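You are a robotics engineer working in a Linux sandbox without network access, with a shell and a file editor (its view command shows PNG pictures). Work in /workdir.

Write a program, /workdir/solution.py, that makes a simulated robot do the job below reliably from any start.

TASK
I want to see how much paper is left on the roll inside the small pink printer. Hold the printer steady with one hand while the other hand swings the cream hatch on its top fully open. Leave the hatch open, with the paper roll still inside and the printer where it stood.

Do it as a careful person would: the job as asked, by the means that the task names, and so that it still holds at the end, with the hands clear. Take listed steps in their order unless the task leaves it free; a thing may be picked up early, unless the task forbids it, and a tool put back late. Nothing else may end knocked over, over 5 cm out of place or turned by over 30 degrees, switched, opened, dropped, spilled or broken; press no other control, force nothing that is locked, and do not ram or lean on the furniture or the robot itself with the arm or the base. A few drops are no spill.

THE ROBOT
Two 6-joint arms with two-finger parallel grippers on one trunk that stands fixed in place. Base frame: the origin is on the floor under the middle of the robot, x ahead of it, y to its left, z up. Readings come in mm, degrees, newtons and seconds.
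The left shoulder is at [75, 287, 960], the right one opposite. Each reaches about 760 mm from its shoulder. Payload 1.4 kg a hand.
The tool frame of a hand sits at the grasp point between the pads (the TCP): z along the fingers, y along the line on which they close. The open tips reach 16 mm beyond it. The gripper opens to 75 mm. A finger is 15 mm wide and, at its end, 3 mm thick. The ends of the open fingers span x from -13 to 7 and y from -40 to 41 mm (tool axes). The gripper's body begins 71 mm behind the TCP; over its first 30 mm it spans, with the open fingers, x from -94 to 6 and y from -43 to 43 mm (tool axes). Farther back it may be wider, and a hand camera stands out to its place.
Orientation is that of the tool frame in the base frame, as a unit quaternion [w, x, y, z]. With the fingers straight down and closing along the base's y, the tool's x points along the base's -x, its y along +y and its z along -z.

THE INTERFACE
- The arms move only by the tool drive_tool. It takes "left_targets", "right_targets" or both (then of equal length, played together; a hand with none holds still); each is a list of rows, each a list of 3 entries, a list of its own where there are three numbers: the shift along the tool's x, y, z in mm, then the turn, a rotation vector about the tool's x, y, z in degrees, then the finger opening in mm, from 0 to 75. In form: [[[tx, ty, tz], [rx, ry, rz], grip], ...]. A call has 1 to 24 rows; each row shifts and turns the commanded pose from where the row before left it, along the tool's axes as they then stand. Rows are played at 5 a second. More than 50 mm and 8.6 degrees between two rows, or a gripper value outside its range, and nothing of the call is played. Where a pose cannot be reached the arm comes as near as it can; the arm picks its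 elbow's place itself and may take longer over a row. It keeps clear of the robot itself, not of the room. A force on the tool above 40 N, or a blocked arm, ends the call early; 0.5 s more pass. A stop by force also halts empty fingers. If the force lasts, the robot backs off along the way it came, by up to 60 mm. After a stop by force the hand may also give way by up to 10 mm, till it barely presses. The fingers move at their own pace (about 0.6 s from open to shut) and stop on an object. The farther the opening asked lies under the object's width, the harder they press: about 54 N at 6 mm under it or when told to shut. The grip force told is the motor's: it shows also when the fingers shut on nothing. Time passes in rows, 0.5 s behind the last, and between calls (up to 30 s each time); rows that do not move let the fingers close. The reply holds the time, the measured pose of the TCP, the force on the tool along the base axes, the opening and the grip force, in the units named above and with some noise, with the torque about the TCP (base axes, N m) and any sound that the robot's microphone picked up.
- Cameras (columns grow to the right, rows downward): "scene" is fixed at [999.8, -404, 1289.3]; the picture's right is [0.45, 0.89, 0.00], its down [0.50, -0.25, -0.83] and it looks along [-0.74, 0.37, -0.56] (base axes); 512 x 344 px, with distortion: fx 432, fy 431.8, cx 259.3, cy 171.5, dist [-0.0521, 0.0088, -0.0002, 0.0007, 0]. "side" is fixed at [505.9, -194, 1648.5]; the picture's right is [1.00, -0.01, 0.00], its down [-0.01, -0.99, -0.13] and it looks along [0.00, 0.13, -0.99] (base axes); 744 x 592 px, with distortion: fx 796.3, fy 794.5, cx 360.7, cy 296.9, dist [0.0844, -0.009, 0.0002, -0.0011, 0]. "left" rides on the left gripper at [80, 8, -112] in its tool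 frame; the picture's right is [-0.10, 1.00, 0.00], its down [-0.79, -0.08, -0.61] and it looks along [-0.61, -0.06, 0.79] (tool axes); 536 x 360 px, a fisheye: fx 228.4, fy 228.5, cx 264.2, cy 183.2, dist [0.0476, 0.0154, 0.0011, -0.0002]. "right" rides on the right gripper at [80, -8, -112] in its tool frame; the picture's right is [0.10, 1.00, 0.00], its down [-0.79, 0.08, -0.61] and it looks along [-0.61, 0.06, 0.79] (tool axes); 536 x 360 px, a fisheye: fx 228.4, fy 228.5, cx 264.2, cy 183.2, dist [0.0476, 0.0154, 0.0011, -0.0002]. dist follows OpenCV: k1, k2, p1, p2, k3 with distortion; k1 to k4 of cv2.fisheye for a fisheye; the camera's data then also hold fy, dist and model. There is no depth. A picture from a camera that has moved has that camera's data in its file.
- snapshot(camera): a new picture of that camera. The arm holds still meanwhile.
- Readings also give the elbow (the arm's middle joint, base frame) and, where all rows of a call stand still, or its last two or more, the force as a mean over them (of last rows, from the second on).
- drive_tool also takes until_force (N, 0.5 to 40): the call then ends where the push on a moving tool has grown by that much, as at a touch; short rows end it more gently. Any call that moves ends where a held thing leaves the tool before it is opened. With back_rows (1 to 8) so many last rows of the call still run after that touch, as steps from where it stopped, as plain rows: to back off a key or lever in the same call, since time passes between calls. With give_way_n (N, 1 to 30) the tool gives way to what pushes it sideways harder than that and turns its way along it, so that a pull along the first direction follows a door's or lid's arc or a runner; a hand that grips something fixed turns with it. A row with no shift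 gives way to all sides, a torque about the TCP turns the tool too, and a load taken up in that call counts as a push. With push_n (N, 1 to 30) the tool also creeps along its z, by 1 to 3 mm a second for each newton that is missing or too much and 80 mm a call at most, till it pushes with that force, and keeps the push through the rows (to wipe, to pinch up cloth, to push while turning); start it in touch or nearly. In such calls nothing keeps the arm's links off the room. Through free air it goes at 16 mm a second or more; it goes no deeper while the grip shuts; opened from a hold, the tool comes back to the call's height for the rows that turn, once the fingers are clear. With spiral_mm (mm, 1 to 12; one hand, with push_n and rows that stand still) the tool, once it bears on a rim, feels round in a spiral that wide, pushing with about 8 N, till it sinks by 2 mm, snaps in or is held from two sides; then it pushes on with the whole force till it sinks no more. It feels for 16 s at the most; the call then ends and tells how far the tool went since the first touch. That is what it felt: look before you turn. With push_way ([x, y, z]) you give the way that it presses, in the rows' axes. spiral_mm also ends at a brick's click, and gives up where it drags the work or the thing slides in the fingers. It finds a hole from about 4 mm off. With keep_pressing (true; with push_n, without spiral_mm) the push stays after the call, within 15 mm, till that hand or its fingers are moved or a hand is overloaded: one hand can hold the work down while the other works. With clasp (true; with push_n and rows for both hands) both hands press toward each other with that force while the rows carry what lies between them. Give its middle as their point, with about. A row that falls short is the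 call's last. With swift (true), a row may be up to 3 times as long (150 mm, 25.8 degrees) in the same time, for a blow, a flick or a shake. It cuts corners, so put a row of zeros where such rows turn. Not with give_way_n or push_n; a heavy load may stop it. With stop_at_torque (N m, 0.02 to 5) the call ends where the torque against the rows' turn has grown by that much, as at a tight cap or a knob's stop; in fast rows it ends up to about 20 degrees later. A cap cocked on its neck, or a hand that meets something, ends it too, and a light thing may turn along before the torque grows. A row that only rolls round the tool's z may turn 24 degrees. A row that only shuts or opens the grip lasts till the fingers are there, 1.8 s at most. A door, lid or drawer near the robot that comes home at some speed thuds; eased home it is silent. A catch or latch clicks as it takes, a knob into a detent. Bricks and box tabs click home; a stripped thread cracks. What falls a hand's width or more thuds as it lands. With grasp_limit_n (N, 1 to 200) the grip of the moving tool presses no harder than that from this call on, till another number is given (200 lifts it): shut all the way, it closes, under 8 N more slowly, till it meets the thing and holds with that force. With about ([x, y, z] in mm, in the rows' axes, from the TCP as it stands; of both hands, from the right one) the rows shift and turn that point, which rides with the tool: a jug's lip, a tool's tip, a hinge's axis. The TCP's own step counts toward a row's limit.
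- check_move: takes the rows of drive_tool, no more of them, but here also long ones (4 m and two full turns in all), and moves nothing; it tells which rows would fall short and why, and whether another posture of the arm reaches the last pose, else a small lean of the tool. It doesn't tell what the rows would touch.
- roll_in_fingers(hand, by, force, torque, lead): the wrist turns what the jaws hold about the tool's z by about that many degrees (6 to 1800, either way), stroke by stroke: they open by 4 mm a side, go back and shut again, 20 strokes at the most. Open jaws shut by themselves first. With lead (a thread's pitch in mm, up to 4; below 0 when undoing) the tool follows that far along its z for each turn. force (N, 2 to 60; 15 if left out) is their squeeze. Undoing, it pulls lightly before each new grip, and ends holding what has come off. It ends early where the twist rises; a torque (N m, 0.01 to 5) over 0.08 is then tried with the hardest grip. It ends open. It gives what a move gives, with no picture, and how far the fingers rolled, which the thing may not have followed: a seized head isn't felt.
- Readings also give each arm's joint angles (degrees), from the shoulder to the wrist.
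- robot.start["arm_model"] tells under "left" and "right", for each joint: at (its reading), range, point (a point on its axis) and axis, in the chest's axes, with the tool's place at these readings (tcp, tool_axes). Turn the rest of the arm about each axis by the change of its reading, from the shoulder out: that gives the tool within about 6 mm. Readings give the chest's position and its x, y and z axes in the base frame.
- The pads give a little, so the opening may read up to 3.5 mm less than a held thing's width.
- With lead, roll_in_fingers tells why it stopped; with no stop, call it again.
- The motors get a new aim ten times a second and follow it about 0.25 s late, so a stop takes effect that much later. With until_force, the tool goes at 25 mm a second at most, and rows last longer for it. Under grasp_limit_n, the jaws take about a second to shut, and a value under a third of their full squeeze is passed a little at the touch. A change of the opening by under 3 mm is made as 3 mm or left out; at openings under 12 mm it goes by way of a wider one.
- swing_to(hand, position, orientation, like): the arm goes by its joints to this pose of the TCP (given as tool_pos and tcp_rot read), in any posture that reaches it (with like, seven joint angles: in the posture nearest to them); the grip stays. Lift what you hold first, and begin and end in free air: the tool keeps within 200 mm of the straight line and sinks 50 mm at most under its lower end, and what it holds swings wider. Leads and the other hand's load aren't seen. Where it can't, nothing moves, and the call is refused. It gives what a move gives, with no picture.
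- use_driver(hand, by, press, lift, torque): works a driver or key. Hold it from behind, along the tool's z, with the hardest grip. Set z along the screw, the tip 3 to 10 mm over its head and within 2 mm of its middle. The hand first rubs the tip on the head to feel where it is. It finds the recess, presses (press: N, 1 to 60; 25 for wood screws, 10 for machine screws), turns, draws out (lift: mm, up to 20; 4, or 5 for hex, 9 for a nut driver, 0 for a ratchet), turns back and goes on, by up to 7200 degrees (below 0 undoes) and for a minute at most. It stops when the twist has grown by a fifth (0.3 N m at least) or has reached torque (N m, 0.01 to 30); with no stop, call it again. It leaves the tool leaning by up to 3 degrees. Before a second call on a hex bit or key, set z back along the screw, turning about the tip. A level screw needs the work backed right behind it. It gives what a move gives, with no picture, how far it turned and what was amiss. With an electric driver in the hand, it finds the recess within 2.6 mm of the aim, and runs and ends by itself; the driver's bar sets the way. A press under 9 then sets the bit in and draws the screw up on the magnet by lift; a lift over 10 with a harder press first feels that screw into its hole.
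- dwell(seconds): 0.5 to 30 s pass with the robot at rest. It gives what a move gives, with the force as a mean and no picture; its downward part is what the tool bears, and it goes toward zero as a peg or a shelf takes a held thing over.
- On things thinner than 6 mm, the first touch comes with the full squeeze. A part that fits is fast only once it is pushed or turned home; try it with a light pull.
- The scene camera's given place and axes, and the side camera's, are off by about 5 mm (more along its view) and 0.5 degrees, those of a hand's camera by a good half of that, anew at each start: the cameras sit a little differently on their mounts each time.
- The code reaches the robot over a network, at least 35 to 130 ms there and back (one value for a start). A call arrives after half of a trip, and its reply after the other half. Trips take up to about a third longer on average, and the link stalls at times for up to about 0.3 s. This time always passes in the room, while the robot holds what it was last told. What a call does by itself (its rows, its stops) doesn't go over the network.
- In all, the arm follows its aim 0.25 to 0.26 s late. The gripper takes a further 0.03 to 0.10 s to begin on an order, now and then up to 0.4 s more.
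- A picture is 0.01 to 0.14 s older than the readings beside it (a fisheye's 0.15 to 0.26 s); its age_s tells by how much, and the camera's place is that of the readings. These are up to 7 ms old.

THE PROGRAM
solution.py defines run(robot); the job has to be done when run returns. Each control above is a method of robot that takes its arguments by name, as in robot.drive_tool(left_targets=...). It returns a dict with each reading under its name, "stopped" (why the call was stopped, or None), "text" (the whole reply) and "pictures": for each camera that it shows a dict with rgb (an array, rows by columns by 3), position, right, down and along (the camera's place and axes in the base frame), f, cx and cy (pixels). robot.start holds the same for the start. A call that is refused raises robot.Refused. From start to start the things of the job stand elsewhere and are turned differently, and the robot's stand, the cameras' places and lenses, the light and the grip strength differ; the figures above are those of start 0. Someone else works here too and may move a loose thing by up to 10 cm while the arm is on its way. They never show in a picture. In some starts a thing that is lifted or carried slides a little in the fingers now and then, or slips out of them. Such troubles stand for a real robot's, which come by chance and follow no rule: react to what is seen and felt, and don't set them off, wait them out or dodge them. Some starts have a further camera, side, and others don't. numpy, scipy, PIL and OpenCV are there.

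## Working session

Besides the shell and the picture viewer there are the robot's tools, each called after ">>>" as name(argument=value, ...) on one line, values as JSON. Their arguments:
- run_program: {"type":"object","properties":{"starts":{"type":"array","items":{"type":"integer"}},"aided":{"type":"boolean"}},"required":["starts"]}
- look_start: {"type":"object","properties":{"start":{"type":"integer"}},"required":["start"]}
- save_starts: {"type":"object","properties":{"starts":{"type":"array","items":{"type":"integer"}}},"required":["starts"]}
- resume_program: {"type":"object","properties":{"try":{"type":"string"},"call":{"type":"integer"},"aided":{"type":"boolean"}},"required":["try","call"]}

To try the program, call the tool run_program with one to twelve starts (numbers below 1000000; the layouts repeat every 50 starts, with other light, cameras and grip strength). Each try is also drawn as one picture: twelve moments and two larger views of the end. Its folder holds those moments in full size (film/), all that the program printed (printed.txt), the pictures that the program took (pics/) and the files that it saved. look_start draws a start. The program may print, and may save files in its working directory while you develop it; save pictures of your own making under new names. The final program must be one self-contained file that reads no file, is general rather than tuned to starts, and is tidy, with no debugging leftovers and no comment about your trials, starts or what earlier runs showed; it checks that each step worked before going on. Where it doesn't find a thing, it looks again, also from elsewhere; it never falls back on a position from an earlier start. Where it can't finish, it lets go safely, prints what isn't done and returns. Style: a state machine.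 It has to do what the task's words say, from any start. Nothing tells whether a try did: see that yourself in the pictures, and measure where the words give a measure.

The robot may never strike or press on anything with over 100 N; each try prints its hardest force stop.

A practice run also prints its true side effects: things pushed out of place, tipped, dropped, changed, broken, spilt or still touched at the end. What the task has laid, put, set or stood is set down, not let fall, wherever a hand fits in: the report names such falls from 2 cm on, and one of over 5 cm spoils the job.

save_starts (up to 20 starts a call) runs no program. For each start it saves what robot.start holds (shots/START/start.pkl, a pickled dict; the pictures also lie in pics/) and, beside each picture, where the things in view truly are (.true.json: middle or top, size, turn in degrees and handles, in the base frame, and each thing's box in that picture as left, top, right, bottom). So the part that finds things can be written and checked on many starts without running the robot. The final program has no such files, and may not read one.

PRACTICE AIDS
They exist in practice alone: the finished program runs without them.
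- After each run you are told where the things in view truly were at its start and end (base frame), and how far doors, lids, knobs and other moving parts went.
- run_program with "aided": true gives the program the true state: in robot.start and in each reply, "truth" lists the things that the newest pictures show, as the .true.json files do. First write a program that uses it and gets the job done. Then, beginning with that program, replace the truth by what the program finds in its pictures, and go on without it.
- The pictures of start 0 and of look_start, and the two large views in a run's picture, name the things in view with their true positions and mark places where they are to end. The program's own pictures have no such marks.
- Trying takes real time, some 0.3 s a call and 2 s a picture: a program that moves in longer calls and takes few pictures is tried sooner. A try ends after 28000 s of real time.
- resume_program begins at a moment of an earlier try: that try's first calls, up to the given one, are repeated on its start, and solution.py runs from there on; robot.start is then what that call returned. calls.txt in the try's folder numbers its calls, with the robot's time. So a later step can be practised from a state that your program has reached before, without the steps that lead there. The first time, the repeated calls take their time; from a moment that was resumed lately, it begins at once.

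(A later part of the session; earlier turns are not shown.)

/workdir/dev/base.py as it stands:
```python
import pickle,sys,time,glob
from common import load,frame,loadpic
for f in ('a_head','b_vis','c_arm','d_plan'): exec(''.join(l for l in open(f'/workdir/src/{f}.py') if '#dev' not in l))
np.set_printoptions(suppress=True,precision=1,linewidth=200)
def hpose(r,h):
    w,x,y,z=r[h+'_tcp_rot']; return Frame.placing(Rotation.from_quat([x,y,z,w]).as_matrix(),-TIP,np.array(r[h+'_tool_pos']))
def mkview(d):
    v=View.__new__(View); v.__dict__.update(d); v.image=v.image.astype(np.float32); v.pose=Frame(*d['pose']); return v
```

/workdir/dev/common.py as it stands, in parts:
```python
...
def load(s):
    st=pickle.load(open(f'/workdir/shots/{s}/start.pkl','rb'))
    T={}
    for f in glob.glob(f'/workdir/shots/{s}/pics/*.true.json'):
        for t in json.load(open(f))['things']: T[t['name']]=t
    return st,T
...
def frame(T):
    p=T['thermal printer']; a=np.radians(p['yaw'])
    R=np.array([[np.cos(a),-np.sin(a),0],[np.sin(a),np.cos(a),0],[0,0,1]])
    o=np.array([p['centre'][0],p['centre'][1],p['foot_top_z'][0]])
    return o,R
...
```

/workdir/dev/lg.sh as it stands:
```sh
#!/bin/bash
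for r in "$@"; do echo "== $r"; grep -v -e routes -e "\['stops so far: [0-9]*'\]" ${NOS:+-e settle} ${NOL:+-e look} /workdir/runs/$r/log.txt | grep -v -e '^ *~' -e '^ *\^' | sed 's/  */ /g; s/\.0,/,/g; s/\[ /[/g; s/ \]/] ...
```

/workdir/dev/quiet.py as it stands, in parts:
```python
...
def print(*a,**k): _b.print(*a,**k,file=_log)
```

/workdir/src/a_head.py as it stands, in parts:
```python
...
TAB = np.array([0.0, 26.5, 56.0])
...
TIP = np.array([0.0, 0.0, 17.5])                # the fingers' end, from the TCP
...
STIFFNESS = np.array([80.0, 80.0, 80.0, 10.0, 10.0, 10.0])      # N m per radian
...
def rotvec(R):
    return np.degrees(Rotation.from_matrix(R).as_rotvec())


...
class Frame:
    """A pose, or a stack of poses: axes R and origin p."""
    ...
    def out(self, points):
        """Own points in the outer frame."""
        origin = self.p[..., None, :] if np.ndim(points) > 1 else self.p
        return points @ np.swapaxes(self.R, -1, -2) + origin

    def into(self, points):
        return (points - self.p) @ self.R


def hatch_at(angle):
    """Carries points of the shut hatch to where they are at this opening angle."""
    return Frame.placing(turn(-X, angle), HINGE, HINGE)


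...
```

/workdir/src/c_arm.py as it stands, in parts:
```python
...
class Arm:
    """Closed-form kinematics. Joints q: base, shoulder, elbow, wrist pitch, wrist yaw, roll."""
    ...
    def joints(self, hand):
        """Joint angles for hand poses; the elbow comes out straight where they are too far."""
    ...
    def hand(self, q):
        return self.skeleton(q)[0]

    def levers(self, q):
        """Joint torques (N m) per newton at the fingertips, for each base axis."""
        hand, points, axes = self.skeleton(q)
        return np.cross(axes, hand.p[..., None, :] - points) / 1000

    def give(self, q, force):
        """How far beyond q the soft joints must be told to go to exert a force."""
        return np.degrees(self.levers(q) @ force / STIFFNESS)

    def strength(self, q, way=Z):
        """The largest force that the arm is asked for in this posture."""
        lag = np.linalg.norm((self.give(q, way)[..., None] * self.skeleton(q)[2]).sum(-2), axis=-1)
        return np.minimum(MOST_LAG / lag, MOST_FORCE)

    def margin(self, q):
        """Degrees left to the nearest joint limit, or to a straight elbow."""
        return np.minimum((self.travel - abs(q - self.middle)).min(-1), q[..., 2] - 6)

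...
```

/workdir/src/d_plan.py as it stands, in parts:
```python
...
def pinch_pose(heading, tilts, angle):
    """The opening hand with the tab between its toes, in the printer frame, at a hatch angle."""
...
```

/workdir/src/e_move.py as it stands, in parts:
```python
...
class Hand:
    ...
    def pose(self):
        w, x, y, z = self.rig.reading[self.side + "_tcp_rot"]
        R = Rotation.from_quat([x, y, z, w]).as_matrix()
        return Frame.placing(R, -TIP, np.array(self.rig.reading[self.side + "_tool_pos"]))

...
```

>>> run_program(starts=[1,11], aided=true)

```text
start 1: the program ran to its end; ended at 107 s after 97 calls; force stops 0; side effects: none; picture: runs/014_start1/film.png
truly, at the start (base frame, mm): thermal printer middle [568.0, -89.0, 778.0], turned -169.0 degrees; thermal printer lid middle [578.0, -145.0, 805.0], turned to -0.0 degrees (shut 0.0, open 105.0); thermal printer power switch middle [546.0, -75.0, 805.0], slid to 0.0 (shut 0.0, open 10.0); print key middle [565.0, -74.0, 802.0], slid to -0.0 (shut 0.0, open 2.0); thermal printer design dial middle [593.0, -71.0, 807.0], turned to -0.0 degrees (shut -45.0, open 45.0)
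truly, at the end (base frame, mm): thermal printer middle [568.0, -87.0, 778.0], turned -168.0 degrees; thermal printer lid middle [586.0, -173.0, 832.0], turned to 89.1 degrees (shut 0.0, open 105.0); thermal printer power switch middle [546.0, -75.0, 805.0], slid to 0.0 (shut 0.0, open 10.0); paper roll middle [579.0, -140.0, 779.0], turned -168.0 degrees; print key middle [565.0, -73.0, 802.0], slid to -0.0 (shut 0.0, open 2.0); thermal printer design dial middle [593.0, -69.0, 807.0], turned to 0.0 degrees (shut -45.0, open 45.0)
truly, parts that move: thermal printer lid turns from 0 (shut) to 105 (open) degrees: -0 at the start, -0 to 89.1 on the way, 89.1 at the end; thermal printer power switch slides from 0 (shut) to 10 (open) mm: 0 at the start, 0 to 0 on the way, 0 at the end; print key slides from 0 (shut) to 2 (open) mm: -0 at the start, -0 to -0 on the way, -0 at the end; thermal printer design dial turns from -45 (shut) to 45 (open) degrees: -0 at the start, -0 to -0 on the way, 0 at the end; october page turns from 0 (shut) to 178 (open) degrees: -0 at the start, -0 to -0 on the way, -0 at the end
Step hold failed: a move of the left arm ended early: stopped in row 9 (left hand): the arm was blocked (hand on something outside); the commanded pose is now the measured one.
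CRASH

start 11: the program ran to its end; ended at 66 s after 53 calls; force stops 0; side effects: none; picture: runs/014_start11/film.png
truly, at the start (base frame, mm): thermal printer middle [500.0, -41.0, 778.0], turned -32.0 degrees; thermal printer lid middle [530.0, 7.0, 805.0], turned to -0.0 degrees (shut 0.0, open 105.0); thermal printer design dial middle [470.0, -37.0, 807.0], turned to -0.0 degrees (shut -45.0, open 45.0); print key middle [492.0, -54.0, 802.0], slid to -0.0 (shut 0.0, open 2.0); thermal printer power switch middle [507.0, -65.0, 805.0], slid to 0.0 (shut 0.0, open 10.0)
truly, at the end (base frame, mm): thermal printer middle [500.0, -42.0, 778.0], turned -33.0 degrees; thermal printer lid middle [541.0, 23.0, 830.0], turned to 66.9 degrees (shut 0.0, open 105.0); thermal printer power switch middle [507.0, -66.0, 805.0], slid to 0.0 (shut 0.0, open 10.0); thermal printer design dial middle [470.0, -37.0, 807.0], turned to 0.0 degrees (shut -45.0, open 45.0); print key middle [492.0, -54.0, 802.0], slid to -0.0 (shut 0.0, open 2.0); paper roll middle [530.0, 3.0, 779.0], turned -33.0 degrees
truly, parts that move: thermal printer lid turns from 0 (shut) to 105 (open) degrees: -0 at the start, -0 to 66.9 on the way, 66.9 at the end; thermal printer design dial turns from -45 (shut) to 45 (open) degrees: -0 at the start, -0 to -0 on the way, 0 at the end; print key slides from 0 (shut) to 2 (open) mm: -0 at the start, -0 to -0 on the way, -0 at the end; thermal printer power switch slides from 0 (shut) to 10 (open) mm: 0 at the start, 0 to 0 on the way, 0 at the end; october page turns from 0 (shut) to 178 (open) degrees: -0 at the start, -0 to -0 on the way, -0 at the end; blank page turns from 0 (shut) to 178 (open) degrees: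 -0 at the start, -0 to -0 on the way, -0 at the end
Step unlatch failed: a move of the right arm ended early: stopped in row 2 (right hand): the arm was blocked; the commanded pose is now the measured one.
Step withdraw failed: a move of the right arm ended early: stopped in row 1 (right hand): the held thing left the tool; the commanded pose is now the measured one.
CRASH
```

```bash
cd /workdir; NOS=1 dev/lg.sh 014_start1; NOS=1 NOL=1 dev/lg.sh 014_start11
```

```text
== 014_start1
STATE withdraw
STATE survey
 sight scene 0.79 [564.8 -112.8 800.] [1.7 0.5 -170.]
 sight side 0.98 [572.9 -117.1 807.7] [-0.1 0.3 -169.5]
 sight left 0.92 [645. -80.6 823.8] [5.5 -0.8 -161.3]
 sight right 0.73 [560.5 -93.2 803.4] [2.7 -2.1 -164.1]
 angle 0.1 False lid -0.0 d [0 0 0] 0 0
STATE choose
 plan left 90 (56, 72) 90.0 [34. 11. -207. 68. -96.] cap 17 H 32 clear 8 room 17 slack 166 margin 33 apart 5 lens 112
STATE hold
 #8 look r 0.83 d [-7.7 -6.1 7.5] 6 toe [65.8 15. 113.8]
 #10 look r 0.79 d [-3.1 4.8 1.5] 1 toe [43.5 16.1 91.8]
 #12 look r 0.85 d [1.1 0.4 -2.1] 0 toe [39.1 20.5 77.7]
 #14 look r 0.72 d [-0.4 -1.5 1.2] 0 toe [36.4 20.9 61.2]
 #16 look r 0.73 d [0.7 -0.4 0.8] 1 toe [36.1 21.3 55.3]
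 #19 look r 0.71 d [-0.1 -0.1 0.5] 1 toe [36.2 21.4 54.8]
STATE pinch
 #21 look l 0.88 d [0.8 16.8 15.2] 7 toe [-2.2 -11.5 112.2]
 #23 look l 0.84 d [5. 1.9 -0.2] 1 toe [-3.1 22.2 91.6]
 #25 look l 0.72 d [0.7 -1.5 -1.4] 0 toe [-1.3 27. 76.4]
 #28 look l 0.54 d [-1.4 -1.2 -0.7] 1 toe [1.8 27.7 56.8]
 #39 look l 0.53 d [-0.2 -0.4 1.2] 0 toe [-0.5 27.8 52.4]
 #46 look l 0.54 d [-3.1 -1.4 1.3] 0 toe [3.6 26.2 52.5]
 #49 look l 0.52 d [-0.5 -0.5 -0.4] 0 toe [2.5 26.1 52.5]
STATE unlatch
 #55 look r 0.53 d [-0.7 -0.3 -0.6] 2 toe [36.9 21.1 54.4]
 #57 look r 0.52 d [0.1 -0.1 0.] 0 toe [36.8 21.1 54.3]
 #59 look r 0.50 d [-0. 0. 0.] 0 toe [36.9 21.1 54.3]
 #61 pull 13.0 ang 57.6 r 66.3 x 3.0 F [-1. -1. 7.] w 26.9 | H [0. 0. -27.] lid 54.8 d [0 1 1] 1 0
 #62 look r 0.48 d [0.6 0.2 0.9] 2 toe [36.2 21.1 54.5]
STATE swing
 #65 pull -4.0 ang 84.4 r 64.3 x 11.2 F [-0. 3. 1.] w 27.2 | H [1. 0. -27.] lid 80.7 d [0 1 0] 1 0
 #67 pull -4.0 ang 87.3 r 64.5 x 12.5 F [-1. 6. -1.] w 27.2 | H [1. 0. -27.] lid 83.0 d [0 1 0] 1 0
 #69 pull -6.5 ang 93.2 r 66.0 x 13.7 F [0. 6. -0.] w 27.2 | H [1. 0. -27.] lid 89.1 d [0 1 1] 1 0
STATE withdraw
STATE survey
 sight scene 0.65 [566.8 -111.7 801.] [0.3 -0.1 -168.2]
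 sight side 0.83 [573.7 -116.1 806.9] [-0.1 0.5 -168.2]
 sight left 0.83 [645.7 -78.3 824.] [6.2 -0.8 -159.4]
 sight right 0.88 [562.1 -90. 803.2] [2.7 -2.5 -161.8]
 angle 89.9 False lid 89.1 d [0 1 0] 1 0
STATE choose
 plan right [0. 131.4 51.3 -113.6] 105.0 [39. 8. 175. 65. 94.] cap 14 H 31 clear 8 room 25 slack 37 margin 32 apart 15 lens 115
STATE hold
 #82 look l 0.83 d [8. 13.4 22.4] 13 toe [46.5 -11. 110.4]
 #84 look l 0.89 d [0.5 -2.9 -5.1] 1 toe [39.1 3.4 98.3]
 #86 look l 0.86 d [2.4 -5.1 -1.7] 1 toe [38.5 4.9 77.1]
 #88 look l 0.84 d [-0.4 -3. 1.7] 0 toe [36.3 1. 59.2]
 #91 look l 0.83 d [0.2 -0.4 0.8] 0 toe [36.2 0.3 55.]
 !! #93 ['stopped in row 9 (left hand): the arm was blocked (hand on something outside); the commanded pose is now the measured one']
TROUBLE a move of the left arm ended early: stopped in row 9 (left hand): the arm was blocked (hand on something outside); the commanded pose is now the measured one
STATE withdraw
Traceback (most recent call last):
 File "solution.py", line 1239, in _run
 try: job.run()
 File "solution.py", line 982, in run
 state = state()
 File "solution.py", line 997, in withdraw
 hand.realign()
 File "solution.py", line 923, in realign
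 self.rig.play(self, self.rig.robot.swing_to, hand=self.side, position=pose.out(-TIP).tolist(),
TypeError: Rig.play() got multiple values for argument 'hand'

clock 106.8 calls 97
== 014_start11
STATE withdraw
STATE survey
 sight scene 0.86 [500.8 -14.4 796.4] [0.1 -1.3 -31.1]
 sight side 0.30 [501.4 -14.8 799.7] [-0.3 -1.1 -32.2]
 sight left 0.88 [532.7 -13. 799.3] [-0. -1.4 -29.2]
 sight right 0.90 [503.3 -27.9 772.4] [-3.6 1.9 -31.6]
 angle 1.8 False lid -0.0 d [0 0 0] 0 0
STATE choose
 plan right 90 (36, 36) 105.0 [-38. 9. -34. 60. 83.] cap 13 H 19 clear 8 room 33 slack 252 margin 16 apart 12 lens 111
STATE hold
STATE pinch
STATE unlatch
 #38 pull 13.0 ang 3.3 r 56.9 x 0.3 F [0. -0. 12.] w 27.2 | H [-0. 0. -18.] lid 0.1 d [0 0 1] 0 0
 #40 pull 14.5 ang 3.6 r 56.5 x 0.2 F [0. -0. 14.] w 27.2 | H [-0. 0. -18.] lid 0.2 d [0 0 1] 0 0
 #42 pull 16.0 ang 4.4 r 56.3 x 0.2 F [0. -0. 15.] w 27.2 | H [-0. 0. -18.] lid 0.2 d [0 0 1] 0 0
 #44 pull 17.5 ang 4.3 r 56.1 x -0.0 F [0. -0. 17.] w 27.2 | H [-0. 0. -18.] lid 0.3 d [0 0 1] 0 0
 !! #45 ['stopped in row 2 (right hand): the arm was blocked; the commanded pose is now the measured one']
TROUBLE a move of the right arm ended early: stopped in row 2 (right hand): the arm was blocked; the commanded pose is now the measured one
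STATE withdraw
 !! #46 ['stopped in row 1 (right hand): the held thing left the tool; the commanded pose is now the measured one']
TROUBLE a move of the right arm ended early: stopped in row 1 (right hand): the held thing left the tool; the commanded pose is now the measured one
STATE withdraw
Traceback (most recent call last):
 File "solution.py", line 1239, in _run
 try: job.run()
 File "solution.py", line 982, in run
 state = state()
 File "solution.py", line 997, in withdraw
 hand.realign()
 File "solution.py", line 923, in realign
 self.rig.play(self, self.rig.robot.swing_to, hand=self.side, position=pose.out(-TIP).tolist(),
TypeError: Rig.play() got multiple values for argument 'hand'

clock 65.5 calls 53
```

```bash
cd /workdir/dev; tail -12 ../runs/014_start11/calls.txt | cut -c1-400; echo; tail -6 ../runs/014_start1/calls.txt | cut -c1-300; cat > t.py <<'EOF'
from base import *
st,_=load(0)
for run,h,ns in (('014_start11','right',(40,42,44,45,46,47)),('014_start1','left',(90,92,93,94))):
    L=pickle.load(open(f'../runs/{run}/log.pkl','rb')); arm=Arm(st,h)
    for n,r in L['reads']:
        if n in ns:
            q=arm.joints(hpose(r,h)); print(n,r['clock'],q,hpose(r,h).p,r[h+'_force'],r[h+'_torque'],r[h+'_opening'],'S %.1f'%arm.strength(q),arm.give(q,arm.strength(q)*Z))
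EOF
python3 t.py
```

```text
42 47.5 s snapshot
43 48.6 s drive_tool
44 48.7 s snapshot
45 50.3 s drive_tool
46 51.2 s drive_tool
47 52.1 s drive_tool
48 53.6 s drive_tool
49 55.5 s drive_tool
50 58.3 s drive_tool
51 59.2 s drive_tool
52 60.8 s drive_tool
53 65.5 s drive_tool

92 96.8 s drive_tool
93 99.7 s drive_tool
94 100.5 s drive_tool
95 101.3 s drive_tool
96 103.0 s drive_tool
97 106.8 s drive_tool
45 50.3 [  29.2   41.5   62.1   32.1   18.4 -205.6] [554.8  22.7 888.2] [0.4, 1.1, 1.3] [0.0, -0.01, 0.03] 18.0 S 23.4 [  0.   -9.5  -6.6 -20.    3.8  -0.6]
46 51.2 [  29.3   41.6   61.8   32.3   18.4 -205.5] [555.   23.5 888.8] [0.3, 0.8, 0.5] [-0.01, 0.02, -0.02] 18.0 S 23.4 [  0.   -9.5  -6.6 -20.    3.8  -0.6]
47 52.1 [  29.3   41.6   61.8   32.3   18.4 -205.5] [555.   23.5 888.7] [0.5, 0.0, 0.9] [0.05, 0.0, -0.02] 18.0 S 23.4 [  0.   -9.5  -6.6 -20.    3.8  -0.6]
90 94.4 [-58.2  72.1  41.8  19.4  57.4 223. ] [ 514.7 -109.4  814.1] [0.5, -2.1, 1.4] [-0.01, 0.07, -0.05] 0.0 S 31.7 [  0.  -12.9  -7.2 -15.5  21.3   7.3]
92 96.8 [-58.7  72.6  41.8  18.5  56.1 222.2] [ 511.2 -117.1  807.1] [-1.5, 2.4, 13.4] [0.0, -0.29, 0.1] 0.0 S 31.2 [  0.  -12.8  -7.1 -15.9  20.6   7.2]
93 99.7 [-58.6  71.6  43.1  16.9  58.4 222. ] [ 512.3 -111.   816.6] [-4.4, 9.7, 2.9] [0.0, -0.05, 0.03] 0.0 S 31.9 [  0.  -12.9  -7.2 -15.8  20.9   7.4]
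94 100.5 [-58.7  71.7  42.9  17.2  57.  222. ] [ 512.1 -115.   813.6] [-4.7, 10.3, 4.3] [0.01, -0.08, 0.13] 0.0 S 31.4 [  0.  -12.8  -7.2 -16.1  20.4   7.2]
```

```bash
cd /workdir/dev; cat > t.py <<'EOF'
from base import *
st,_=load(0)
for run,h,ns in (('014_start11','right',range(30,48)),('014_start11','left',(43,45,46,47)),('014_start1','left',range(87,96))):
    L=pickle.load(open(f'../runs/{run}/log.pkl','rb')); arm=Arm(st,h); print(run,h)
    for n,r in L['reads']:
        if n in ns:
            q=arm.joints(hpose(r,h)); print(n,r['clock'],q,hpose(r,h).p,r[h+'_force'],r[h+'_opening'],'S %.1f'%arm.strength(q))
EOF
python3 t.py; NOS=1 ./lg.sh 014_start11 | sed -n 10,45p
```

```text
014_start11 right
30 37.3 [  28.4   47.2   65.8   37.6   14.9 -205.8] [519.3 -19.1 797.9] [-0.6, -0.2, 3.1] 27.2 S 32.0
31 38.7 [  28.5   47.1   65.8   37.4   15.1 -205.8] [519.5 -17.4 799. ] [-4.9, -2.7, -2.7] 27.2 S 31.9
32 39.8 [  28.3   47.    65.8   37.4   15.  -205.8] [520.3 -18.6 799.7] [7.3, 5.1, -5.4] 27.2 S 31.8
33 40.8 [  28.4   47.1   65.7   37.4   15.1 -205.8] [519.9 -17.3 799.7] [-0.3, -0.3, -6.2] 27.2 S 31.8
34 41.9 [  28.5   47.    65.8   37.2   15.1 -205.7] [520.1 -16.9 800.1] [-2.5, -0.2, -8.2] 27.2 S 31.7
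35 42.9 [  28.4   46.9   65.9   37.1   15.2 -205.7] [520.3 -16.7 800.5] [3.8, 1.2, -9.7] 27.2 S 31.6
36 44.0 [  28.4   47.1   65.7   37.2   15.2 -205.7] [520.9 -16.6 800.6] [-0.4, 0.6, -10.8] 27.2 S 31.6
37 45.0 [  28.4   47.1   65.5   37.3   15.2 -205.7] [521.2 -16.6 800.9] [3.9, 2.7, -11.1] 27.2 S 31.6
39 46.2 [  28.4   47.    65.6   37.1   15.2 -205.7] [521.3 -16.1 801.1] [-1.0, 0.4, -12.1] 27.2 S 31.4
41 47.4 [  28.5   46.9   65.6   37.1   15.2 -205.8] [521.4 -15.9 801.8] [7.3, 3.3, -15.3] 27.2 S 31.4
43 48.6 [  28.5   47.    65.6   37.1   15.2 -205.6] [521.4 -15.6 801.7] [-1.9, 0.0, -16.7] 27.2 S 31.3
45 50.3 [  29.2   41.5   62.1   32.1   18.4 -205.6] [554.8  22.7 888.2] [0.4, 1.1, 1.3] 18.0 S 23.4
46 51.2 [  29.3   41.6   61.8   32.3   18.4 -205.5] [555.   23.5 888.8] [0.3, 0.8, 0.5] 18.0 S 23.4
47 52.1 [  29.3   41.6   61.8   32.3   18.4 -205.5] [555.   23.5 888.7] [0.5, 0.0, 0.9] 18.0 S 23.4
014_start11 left
43 48.6 [-32.4  38.5 114.4 -26.3 -29.  278.9] [462.  -15.8 794.8] [0.3, 1.1, 17.8] 0.0 S 19.2
45 50.3 [-32.3  38.1 115.2 -29.1 -29.3 279.6] [465.  -17.8 805.1] [-5.0, 3.5, 3.5] 0.0 S 18.8
46 51.2 [-32.3  38.  114.9 -29.2 -29.2 279.6] [466.9 -18.6 807.6] [-0.3, 0.0, 0.5] 0.0 S 18.7
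47 52.1 [-32.3  38.  114.9 -29.2 -29.2 279.6] [466.9 -18.6 807.5] [1.3, 0.4, -0.2] 0.0 S 18.7
014_start1 left
87 92.8 [-58.2  71.8  41.2  20.8  57.2 222.9] [ 514.9 -109.7  817.7] [-3.7, 6.4, 2.9] 0.0 S 31.6
89 93.6 [-58.2  72.1  41.   20.   57.3 222.8] [ 515.9 -110.9  817.2] [-2.3, 3.1, 3.3] 0.0 S 31.6
90 94.4 [-58.2  72.1  41.8  19.4  57.4 223. ] [ 514.7 -109.4  814.1] [0.5, -2.1, 1.4] 0.0 S 31.7
92 96.8 [-58.7  72.6  41.8  18.5  56.1 222.2] [ 511.2 -117.1  807.1] [-1.5, 2.4, 13.4] 0.0 S 31.2
93 99.7 [-58.6  71.6  43.1  16.9  58.4 222. ] [ 512.3 -111.   816.6] [-4.4, 9.7, 2.9] 0.0 S 31.9
94 100.5 [-58.7  71.7  42.9  17.2  57.  222. ] [ 512.1 -115.   813.6] [-4.7, 10.3, 4.3] 0.0 S 31.4
95 101.3 [-58.6  71.5  43.2  16.7  57.  221.7] [ 512.5 -115.2  814.7] [3.9, -6.1, 0.4] 0.0 S 31.3
 plan right 90 (36, 36) 105.0 [-38. 9. -34. 60. 83.] cap 13 H 19 clear 8 room 33 slack 252 margin 16 apart 12 lens 111
STATE hold
 #8 look l 0.87 d [13.8 0.6 4.6] 3 toe [-67.3 22.6 119.2]
 #10 look l 0.92 d [0.2 -0.3 0.3] 1 toe [-38.2 13.6 89.2]
 #12 look l 0.87 d [-0.4 0.8 0.2] 0 toe [-37.5 13.4 71.9]
 #14 look l 0.90 d [-0. -0. -0.4] 1 toe [-34.2 10.1 61.5]
 #16 look l 0.86 d [0.2 0.6 0.8] 1 toe [-35.7 9.8 54.1]
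 #19 look l 0.87 d [0.1 0.3 0.6] 0 toe [-35.8 9.5 53.4]
STATE pinch
 #21 look r 0.88 d [18. 0.4 -4.7] 4 toe [-18.2 0.5 131.3]
 #23 look r 0.86 d [0.3 1.2 1.8] 0 toe [-2.2 23.2 89.1]
 #25 look r 0.85 d [0.2 -0.2 0.] 0 toe [-0.3 26. 79.]
 #27 look r 0.82 d [0.2 0.8 0.3] 0 toe [-0.8 23.8 57.3]
 #29 look r 0.85 d [-0.4 0.6 -0.2] 0 toe [-0.1 23.8 52.1]
STATE unlatch
 #38 pull 13.0 ang 3.3 r 56.9 x 0.3 F [0. -0. 12.] w 27.2 | H [-0. 0. -18.] lid 0.1 d [0 0 1] 0 0
 #40 pull 14.5 ang 3.6 r 56.5 x 0.2 F [0. -0. 14.] w 27.2 | H [-0. 0. -18.] lid 0.2 d [0 0 1] 0 0
 #42 pull 16.0 ang 4.4 r 56.3 x 0.2 F [0. -0. 15.] w 27.2 | H [-0. 0. -18.] lid 0.2 d [0 0 1] 0 0
 #44 pull 17.5 ang 4.3 r 56.1 x -0.0 F [0. -0. 17.] w 27.2 | H [-0. 0. -18.] lid 0.3 d [0 0 1] 0 0
 !! #45 ['stopped in row 2 (right hand): the arm was blocked; the commanded pose is now the measured one']
TROUBLE a move of the right arm ended early: stopped in row 2 (right hand): the arm was blocked; the commanded pose is now the measured one
STATE withdraw
 !! #46 ['stopped in row 1 (right hand): the held thing left the tool; the commanded pose is now the measured one']
TROUBLE a move of the right arm ended early: stopped in row 1 (right hand): the held thing left the tool; the commanded pose is now the measured one
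STATE withdraw
Traceback (most recent call last):
 File "solution.py", line 1239, in _run
 try: job.run()
 File "solution.py", line 982, in run
 state = state()
 File "solution.py", line 997, in withdraw
 hand.realign()
 File "solution.py", line 923, in realign
 self.rig.play(self, self.rig.robot.swing_to, hand=self.side, position=pose.out(-TIP).tolist(),
```

View /workdir/runs/014_start11/film.png

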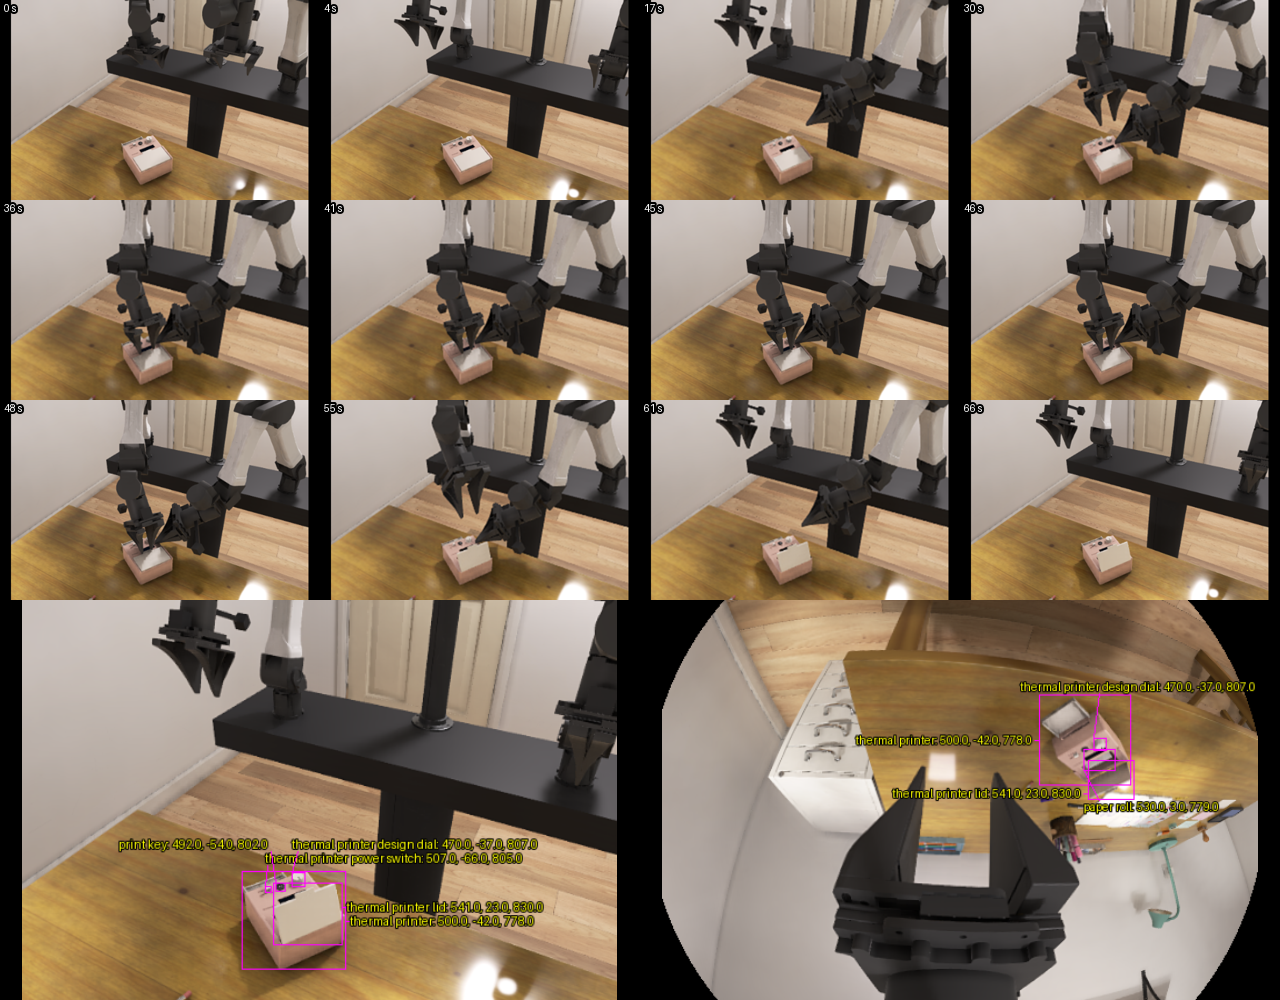

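```bash
cd /workdir; grep -o "!! #[0-9]* \['stopped[^;]*" runs/01[0-3]_*/log.txt runs/00[7-9]_*/log.txt 2>/dev/null | cut -c1-200; for r in 013_start11 013_start19; do NOS=1 NOL=1 dev/lg.sh $r | grep -v '!!' | sed -n 4,18p; done; NOL=1 dev/lg.sh 014_start1 | tail -24 | head -10
```

```text
runs/010_start11/log.txt:!! #59 ['stopped in row 2 (right hand): the held thing left the tool
runs/011_start3/log.txt:!! #42 ['stopped in row 4 (right hand): the held thing left the tool
runs/008_start3/log.txt:!! #51 ['stopped in row 3 (right hand): the held thing left the tool
runs/009_start11/log.txt:!! #45 ['stopped in row 3 (right hand): the held thing left the tool
runs/009_start3/log.txt:!! #52 ['stopped in row 3 (right hand): the held thing left the tool
 plan right 90 (36, 44) 105.0 [-38. 5. 26. 55. -78.] cap 13 H 20 clear 8 room 39 slack 218 margin 14 apart 11 lens 116 faults 0
STATE hold
STATE pinch
STATE unlatch
 #36 pull 13.0 ang 3.1 r 57.1 x 1.6 F [-0. -0. 13.] w 27.2 | H [-0. 1. -18.] lid 0.2 d [0 0 1] 0 0
 #38 pull 14.5 ang 3.2 r 56.7 x 1.5 F [-0. -0. 14.] w 27.2 | H [-0. 1. -18.] lid 0.2 d [0 0 1] 0 0
 #40 pull 16.0 ang 3.6 r 56.5 x 1.8 F [-0. -0. 16.] w 27.2 | H [-0. 1. -18.] lid 0.2 d [0 0 1] 0 0
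 #42 pull 17.5 ang 3.8 r 56.3 x 1.6 F [-0. -1. 17.] w 27.2 | H [-0. 1. -18.] lid 0.3 d [0 0 1] 0 0
 #44 pull 19.0 ang 4.2 r 55.9 x 1.5 F [-0. -1. 19.] w 27.2 | H [-0. 1. -18.] lid 0.4 d [0 0 1] 0 0
TROUBLE stopped in row 2 (right hand): the held thing left the tool; the commanded pose is now the measured one
STATE back_off
 #53 cams lid 68.5 d [1 -2 0] -1 0
STATE inspect
STATE hold
STATE pinch
 plan right 90 (36, 36) 105.0 [-35. 7. 30. 57. -83.] cap 14 H 19 clear 8 room 35 slack 202 margin 34 apart 9 lens 116 faults 0
STATE hold
STATE pinch
STATE unlatch
 #32 pull 13.0 ang 3.8 r 57.4 x 1.0 F [-0. 0. 12.] w 27.2 | H [-1. 0. -18.] lid 0.2 d [0 0 1] 0 0
 #34 pull 14.5 ang 4.3 r 57.1 x 1.7 F [-0. 0. 13.] w 27.2 | H [-1. 0. -18.] lid 0.2 d [0 0 1] 0 0
 #36 pull 16.0 ang 4.7 r 57.0 x 1.2 F [-0. 0. 15.] w 27.2 | H [-1. 0. -18.] lid 0.2 d [0 0 1] 0 0
 #38 pull 17.5 ang 5.2 r 56.7 x 1.5 F [-0. 0. 16.] w 27.2 | H [-1. 0. -18.] lid 0.3 d [0 0 1] 0 0
 #40 pull 19.0 ang 5.9 r 56.5 x 1.6 F [-0. 0. 17.] w 27.2 | H [-1. 0. -18.] lid 0.7 d [0 0 1] 0 0
TROUBLE stopped in row 2 (right hand): the held thing left the tool; the commanded pose is now the measured one
STATE back_off
 #49 cams lid 80.5 d [-1 -3 0] -2 0
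STATE inspect
STATE hold
STATE pinch
 angle 89.9 False lid 89.1 d [0 1 0] 1 0
STATE choose
 plan right [0. 131.4 51.3 -113.6] 105.0 [39. 8. 175. 65. 94.] cap 14 H 31 clear 8 room 25 slack 37 margin 32 apart 15 lens 115
STATE hold
 settle [-0.9 -0.3 -0.1] [0. -0.1 -0.] [0.3 1.1 -1.4 0.2 0.6 -0.4]
 settle [-1. 4. 3.4] [0.9 0.1 0.1] [0.2 1.1 -0.3 -0.2 0.7 0.]
 settle [-0.3 1.6 0.8] [0.5 0.1 0.1] [0.2 0.9 0.1 -0. 0.7 0.2]
 !! #93 ['stopped in row 9 (left hand): the arm was blocked (hand on something outside); the commanded pose is now the measured one']
TROUBLE a move of the left arm ended early: stopped in row 9 (left hand): the arm was blocked (hand on something outside); the commanded pose is now the measured one
STATE withdraw
```

```bash
cd /workdir/dev; cat > t.py <<'EOF'
from base import *
st,_=load(0)
def show(name,h,q,F):
    arm=Arm(st,h); q=np.array(q); c=q+arm.give(q,F*Z); a,b=arm.hand(q),arm.hand(c)
    print(name,'F',F,'dq',c-q,'pos %.0f'%np.linalg.norm(a.out(-TIP)-b.out(-TIP)),'rot %.1f'%np.linalg.norm(rotvec(a.R.T@b.R)),'margin %.0f'%arm.margin(c),'cmd',b.out(-TIP))
for F in (-28,-30,-31.7): show('FAIL1','left',[-58.2,72.1,41.8,19.4,57.4,223.],F)
show('FAIL11','right',[28.4,47.2,65.8,37.6,14.9,-205.8],19)
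for run in sorted(glob.glob('../runs/01[1-4]_*')):
    L=pickle.load(open(run+'/log.pkl','rb'))
    for h in ('left','right'):
        n,r=max(L['reads'],key=lambda x:x[1][h+'_force'][2])
        if r[h+'_force'][2]>15:
            arm=Arm(st,h); show(run[8:],h,arm.joints(hpose(r,h)),-r[h+'_force'][2])
EOF
python3 t.py; grep -l blocked ../runs/*/printed.txt ../runs/*/log.txt 2>/dev/null; grep -h -B3 blocked $(grep -l blocked ../runs/00*/log.txt) | cut -c1-220 | head -30
```

```text
FAIL1 F -28 dq [  0.   11.4   6.3  13.7 -18.8  -6.5] pos 213 rot 32.7 margin 35 cmd [421.9 -47.8 632. ]
FAIL1 F -30 dq [  0.   12.2   6.8  14.7 -20.2  -7. ] pos 228 rot 35.1 margin 34 cmd [414.  -40.5 620.7]
FAIL1 F -31.7 dq [  0.   12.9   7.2  15.5 -21.3  -7.3] pos 241 rot 37.1 margin 33 cmd [407.  -34.1 611.4]
FAIL11 F 19 dq [  0.   -7.   -4.4 -10.    2.7  -0.1] pos 136 rot 21.6 margin 55 cmd [570.   12.3 929.8]
011_start11 F -19.5 dq [ 0.   6.8  4.5 23.9 -2.3 -4.1] pos 193 rot 35.8 margin 34 cmd [343.8  86.2 672.3]
011_start24 F -30.1 dq [  0.   10.4   5.9  15.  -21.2  -6.2] pos 199 rot 35.2 margin 54 cmd [388.2 -90.4 644.2]
011_start3 F -28.3 dq [ 0.  11.2  6.1 10.  20.   4.9] pos 201 rot 31.3 margin 35 cmd [507.  150.3 630.8]
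011_start7 F -24.8 dq [ 0.   8.3  5.4 20.9 10.5  4.5] pos 184 rot 34.4 margin 53 cmd [347.4  89.8 684.2]
012_start11 F -17.8 dq [ 0.   6.2  4.1 22.  -2.1 -3.7] pos 178 rot 32.9 margin 33 cmd [355.8  77.2 679.6]
012_start3 F -32.7 dq [ 0.  13.   7.1 11.2 22.9  5.5] pos 230 rot 36.1 margin 33 cmd [486.5 163.3 610.6]
012_start7 F -24.2 dq [ 0.   8.2  5.2 20.5 10.2  4.4] pos 180 rot 33.7 margin 53 cmd [351.1  87.5 686.3]
013_start11 F -19.9 dq [ 0.   7.   4.8 22.6 -3.7  4. ] pos 191 rot 36.6 margin 18 cmd [342.5  77.6 682.9]
013_start19 F -18.1 dq [ 0.   6.8  4.5 22.1  2.7  3.8] pos 188 rot 33.7 margin 35 cmd [345.5  19.6 675. ]
013_start22 F -18.7 dq [ 0.   6.3  4.3 21.7 -3.2  3.8] pos 176 rot 34.3 margin 22 cmd [333.6 -86.5 693.6]
013_start25 F -25.0 dq [ 0.   8.3  4.7 17.8 14.5  5.5] pos 169 rot 31.5 margin 59 cmd [376.  -80.1 667. ]
014_start1 F -27.3 dq [ 0.   9.1  5.  18.5 16.2  6.2] pos 177 rot 33.0 margin 55 cmd [ 424.5 -141.7  655.9]
014_start11 F -17.8 dq [ 0.   6.2  4.1 21.4  3.1 -3.8] pos 175 rot 33.8 margin 23 cmd [356.   72.7 681.7]
../runs/014_start1/printed.txt
../runs/014_start11/printed.txt
../runs/008_start11/log.txt
../runs/011_start11/log.txt
../runs/011_start7/log.txt
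../runs/012_start11/log.txt
../runs/012_start7/log.txt
../runs/014_start1/log.txt
../runs/014_start11/log.txt
   #50 pull 8.0 ang 1.9 r 58.0 x 0.7 F [-0.1 -0.3  7.8] w 27.1 | H [  0.4   0.6 -18.9] [ 1.4 -4.2 -3.7] 
   #52 pull 10.0 ang 2.7 r 57.7 x 1.1 F [-0.1 -0.2  9.6] w 27.1 | H [  0.4   0.6 -18.9] [ 1.4 -4.2 -3.7] lid 0.2 [500.0, -41.0, 779.0] yaw -32.0 tilt 0
   #53 pull 12.0 ang 3.1 r 57.3 x 1.0 F [-0.1 -0.3 11.6] w 27.1 | H [  0.4   0.6 -18.9] [ 1.4 -4.2 -3.7] 
   !! #54 ['stops so far: 1', 'stopped in row 5 (left hand): the arm was blocked; the commanded pose is now the measured one']
--
    ~~~~~~~~~~~~~^^^^^^^^^^^^^^^^^^^^^^^^^^^^^^
  File "solution.py", line 668, in play
    raise Trouble(reason)
<run_path>.Trouble: stopped in row 5 (left hand): the arm was blocked; the commanded pose is now the measured one
```

```bash
cd /workdir; for r in 011_start11 011_start7 012_start11 012_start7; do echo == $r; grep -v joints runs/$r/log.txt | grep -B3 -m1 blocked | cut -c1-170; grep -o "stopped in row[^;]*" runs/$r/log.txt | head -2; done; sed -n 28,46p runs/014_start11/calls.txt | tr '\n' ';'
```

```text
== 011_start11
   #27 pull 5.5 ang 1.4 r 58.4 x 0.7 F [-0.1 -0.1  5.3] w 27.2 | H [  0.4   0.5 -20.2] [ -7.1  -2.4 -12.4] 
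   #28 pull 7.0 ang 1.9 r 58.2 x 0.6 F [-0.1 -0.2  6.8] w 27.2 | H [  0.4   0.5 -20.2] [ -7.1  -2.4 -12.4] 
   #29 pull 8.5 ang 2.1 r 57.9 x 0.8 F [-0.  -0.2  8.2] w 27.2 | H [  0.4   0.5 -20.2] [ -7.1  -2.4 -12.4] 
   !! #30 ['stops so far: 1', 'stopped in row 4 (left hand): the arm was blocked; the commanded pose is now the measured one']
stopped in row 4 (left hand): the arm was blocked
stopped in row 4 (left hand): the arm was blocked
== 011_start7
   #37 pull 11.5 ang 1.6 r 62.0 x -1.0 F [-0.2  3.2 11.1] w 27.3 | H [  2.5  -1.1 -24.9] [  7.1   4.6 -15.4] 
   #39 pull 13.0 ang 1.8 r 62.2 x -1.0 F [-0.2  3.7 12.5] w 27.3 | H [  2.5  -1.1 -24.9] [  7.1   4.6 -15.4] lid 0.2 [492.0, -3.0, 778.0] yaw 143.0 tilt 0
   #40 pull 14.5 ang 1.9 r 62.4 x -1.1 F [-0.2  4.1 14. ] w 27.3 | H [  2.5  -1.1 -24.9] [  7.1   4.7 -15.5] 
   !! #41 ['stops so far: 1', 'stopped in row 3 (left hand): the arm was blocked; the commanded pose is now the measured one']
stopped in row 3 (left hand): the arm was blocked
stopped in row 3 (left hand): the arm was blocked
== 012_start11
   settle [ 0.6 -0.9 -0.3] [-0.1 -0.  -0.2] [-0.4  0.5 -0.2 -0.4  0.3 -0.4]
   settle [ 0.4 -0.7  0.8] [-0.2 -0.2 -0.2] [-0.4  0.5 -0.2 -0.2  0.6 -0.4]
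   #12 look l 0.92 d [ 0.1 -0.6  1.6] 0 toe [-37.   16.5  53.5]
blocked 22.0 [-0.2  7.3  4.9 26.  -3.1 -4.3] mm 208 deg 38.8 [0.5, 0.7, 17.6] after-before [ 0.2 -0.1  0.5 -3.4  0.4  0.8]
stopped in row 2 (left hand): the arm was blocked (hand on something outside)
== 012_start7
   settle [-0.1  0.5  1.7] [0.2 0.2 0.2] [-0.2  0.8 -0.4  0.7  0.2  0.1]
   settle [0.4 1.1 0.8] [0.3 0.  0. ] [-0.1  0.9 -0.6  0.9  0.3  0.4]
   #13 look l 0.67 d [1.2 0.3 1. ] 1 toe [18.4  5.3 53.8]
blocked 31.0 [ 0.6  8.9  6.4 22.6 13.2  6.1] mm 205 deg 38.1 [4.8, -2.9, 22.9] after-before [ 0.1 -1.1  0.7 -4.2 -1.8 -0.9]
stopped in row 2 (left hand): the arm was blocked (hand on something outside)
28 35.6 s drive_tool;29 35.7 s snapshot;30 37.3 s drive_tool;31 38.7 s drive_tool;32 39.8 s drive_tool;33 40.8 s drive_tool;34 41.9 s drive_tool;35 42.9 s drive_tool;36 44.0 s drive_tool;37 45.0 s drive_tool;38 45.2 s snapshot;39 46.2 s drive_tool;40 46.4 s snapshot;41 47.4 s drive_tool;42 47.5 s snapshot;43 48.6 s drive_tool;44 48.7 s snapshot;45 50.3 s drive_tool;46 51.2 s drive_tool;
```

```bash
cd /workdir/dev; cat > t.py <<'EOF'
from base import *
from scipy.optimize import least_squares
st,_=load(0)
def study(s,h,heading,tilt,F,b):
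    arm=Arm(st,h); o,P=frame(load(s)[1]); pr=Frame(P,o); pose=pinch_pose(heading,(tilt,tilt),0.); q0=arm.joints(pr@pose); grip=pose.into(TAB)
    c=q0+arm.give(q0,P@(F*(Z+b*Y))); q=q0; out=[]
    for a in range(0,106,5):
        t=pr.out(hatch_at(a).out(TAB))
        q=least_squares(lambda q:np.r_[np.sqrt(STIFFNESS)*np.radians(q-c),(arm.hand(q).out(grip)-t)*1],q).x
        E=0.5*(STIFFNESS*np.radians(q-c)**2).sum(); f=P.T@np.linalg.lstsq(arm.levers(q),STIFFNESS*np.radians(c-q),rcond=None)[0]
        z=P.T@arm.hand(q).R[:,2]
        out.append((a,E,*f,np.degrees(np.arctan2(abs(z[1]),-z[2]))))
    out=np.array(out); i=out[:,1].argmin()
    print(s,heading,tilt,'b',b,'E0 %.2f'%out[0,1],'eq %d dE %.2f'%(out[i,0],out[0,1]-out[i,1]),'F',out[i,2:5],'tilt %.0f'%out[i,5])
for a in ((11,'right',90,36),(19,'right',90,29),(25,'left',90,36),(1,'left',90,56),(24,'left',90,36)):
    for b in (0,-0.15,-0.3): study(*a,19,b)
for a in ((7,'right',-90,36),(3,'right',-90,43),(22,'left',-90,29)):
    for b in (0,0.25): study(*a,19,b)
EOF
python3 t.py
```

```text
11 90 36 b 0 E0 1.05 eq 70 dE 0.72 F [ 1.3 -2.9 10.4] tilt 46
11 90 36 b -0.15 E0 0.84 eq 65 dE 0.60 F [ 1.6 -4.2  9.5] tilt 45
11 90 36 b -0.3 E0 0.68 eq 55 dE 0.50 F [ 1.9 -4.6  8.5] tilt 43
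19 90 29 b 0 E0 0.80 eq 75 dE 0.67 F [-0.3 -1.5  7.4] tilt 41
19 90 29 b -0.15 E0 0.59 eq 70 dE 0.53 F [-0.3 -2.8  6.1] tilt 40
19 90 29 b -0.3 E0 0.45 eq 55 dE 0.43 F [-0.4 -2.2  4.4] tilt 37
25 90 36 b 0 E0 1.14 eq 70 dE 0.74 F [-0.8 -3.9 11.5] tilt 46
25 90 36 b -0.15 E0 0.93 eq 65 dE 0.62 F [-1.1 -5.3 10.7] tilt 45
25 90 36 b -0.3 E0 0.77 eq 55 dE 0.52 F [-1.5 -5.6  9.9] tilt 43
1 90 56 b 0 E0 1.67 eq 65 dE 0.76 F [ 2.  -8.2 15.6] tilt 64
1 90 56 b -0.15 E0 1.48 eq 60 dE 0.67 F [ 1.1 -8.8 14.8] tilt 64
1 90 56 b -0.3 E0 1.33 eq 55 dE 0.58 F [ 0.3 -9.7 14.2] tilt 63
24 90 36 b 0 E0 0.96 eq 70 dE 0.69 F [ 2.  -2.9  9.2] tilt 46
24 90 36 b -0.15 E0 0.79 eq 65 dE 0.57 F [ 2.3 -4.4  8.5] tilt 45
24 90 36 b -0.3 E0 0.68 eq 55 dE 0.48 F [ 2.6 -5.2  7.9] tilt 43
7 -90 36 b 0 E0 0.99 eq 25 dE 0.28 F [-1.8 -9.3  6.4] tilt 36
7 -90 36 b 0.25 E0 0.64 eq 30 dE 0.32 F [-2.1 -6.6  3.6] tilt 35
3 -90 43 b 0 E0 1.52 eq 35 dE 0.36 F [  2.5 -12.    7.8] tilt 42
3 -90 43 b 0.25 E0 1.12 eq 35 dE 0.42 F [ 2.5 -7.4  7.5] tilt 42
22 -90 29 b 0 E0 0.84 eq 30 dE 0.33 F [ 2.1 -7.6  6.3] tilt 29
22 -90 29 b 0.25 E0 0.59 eq 35 dE 0.38 F [ 2.5 -4.3  3.9] tilt 28
```

```bash
cd /workdir; cat src/x1.py | head -30; for r in 012_start3 012_start7 012_start11; do echo == $r; grep -v -e joints -e settle -e look runs/$r/log.txt | tail -9 | cut -c1-170;  grep -o "stopped in row[^;]*" runs/$r/log.txt; done
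```

```text
def _bias(h,tag):
    c=h.command; e=[]
    for sg in (1,-1):
        h.drive(c+sg*np.array([2,-2,-2,4,4,4.]),c); e.append(h.command-h.q)
    DEV.say(tag,np.mean(e,0),np.abs(e[0]-e[1])/2)
def _held(j):
    h=j.holder; q=h.anchor
    for F in np.arange(20,38,1.):
        c=q+h.arm.give(q,-F*h.printer.R@Z); A,B=h.arm.hand(c),h.pose; last=(F,c-h.q,'mm %.0f deg %.1f'%(np.linalg.norm(A.out(-TIP)-B.out(-TIP)),np.linalg.norm(rotvec(A.R@B.R.T))),j.rig.reading[h.side+'_force'])
        before=h.q
        try: h.exert(q,-F*Z)
        except Trouble as t: DEV.say('blocked',*last,'after-before',h.q-before); h.command=before; break
        ok=last
    DEV.say('last ok',*ok)
    h.relax(); here=h.local; h.move(here.shifted(15*Z),hover(here).shifted(30*Z))
    _bias(h,'bias')
    pose=h.arm.hand(h.command); x,y,z,w=Rotation.from_matrix(pose.R).as_quat()
    j.rig.reading=DEV.swing_to(hand=h.side,position=pose.out(-TIP).tolist(),orientation=[w,x,y,z],like=j.rig.reading[h.side+'_joint angles'])
    DEV.say('swung',h.command-h.q,j.rig.reading['text'][:300])
    _bias(h,'bias after swing'); _bias(j.opener,'other')
    raise ValueError
HOOKS.update(held=_held)
== 012_start3
    ~~~~~~~~^^^^^^^^^^^^^^
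  File "solution.py", line 1029, in hook
    if name in HOOKS: HOOKS[name](j)
                      ~~~~~~~~~~~^^^
  File "solution.py", line 1053, in _held
    raise ValueError
ValueError

clock 46.5 calls 39
== 012_start7
    ~~~~~~~~^^^^^^^^^^^^^^
  File "solution.py", line 1029, in hook
    if name in HOOKS: HOOKS[name](j)
                      ~~~~~~~~~~~^^^
  File "solution.py", line 1053, in _held
    raise ValueError
ValueError

clock 41.1 calls 34
stopped in row 2 (left hand): the arm was blocked (hand on something outside)
== 012_start11
    ~~~~~~~~^^^^^^^^^^^^^^
  File "solution.py", line 1029, in hook
    if name in HOOKS: HOOKS[name](j)
                      ~~~~~~~~~~~^^^
  File "solution.py", line 1053, in _held
    raise ValueError
ValueError

clock 32.9 calls 24
stopped in row 2 (left hand): the arm was blocked (hand on something outside)
```

```bash
cd /workdir; grep -h -e '^blocked' -e '^last ok' runs/012_start*/log.txt | cut -c1-170; ls runs/014_start1 runs/014_start1/film
```

```text
blocked 22.0 [-0.2  7.3  4.9 26.  -3.1 -4.3] mm 208 deg 38.8 [0.5, 0.7, 17.6] after-before [ 0.2 -0.1  0.5 -3.4  0.4  0.8]
last ok 21.0 [-0.1  6.9  4.6 25.  -3.  -4.2] mm 198 deg 37.1 [-0.4, -0.4, 17.8]
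last ok 37.0 [ 1.  12.8  6.4  8.3 26.8  7.4] mm 229 deg 35.6 [-5.0, -1.8, 31.8]
blocked 31.0 [ 0.6  8.9  6.4 22.6 13.2  6.1] mm 205 deg 38.1 [4.8, -2.9, 22.9] after-before [ 0.1 -1.1  0.7 -4.2 -1.8 -0.9]
last ok 30.0 [ 0.6  8.6  6.3 21.7 12.8  5.9] mm 198 deg 36.7 [3.1, -2.9, 24.2]
runs/014_start1:
calls.txt
film
film.png
log.pkl
log.txt
pics
printed.txt
solution.py

runs/014_start1/film:
00_0s.png
01_14s.png
02_27s.png
03_37s.png
04_49s.png
05_56s.png
06_60s.png
07_62s.png
08_77s.png
09_89s.png
10_100s.png
11_107s.png
```

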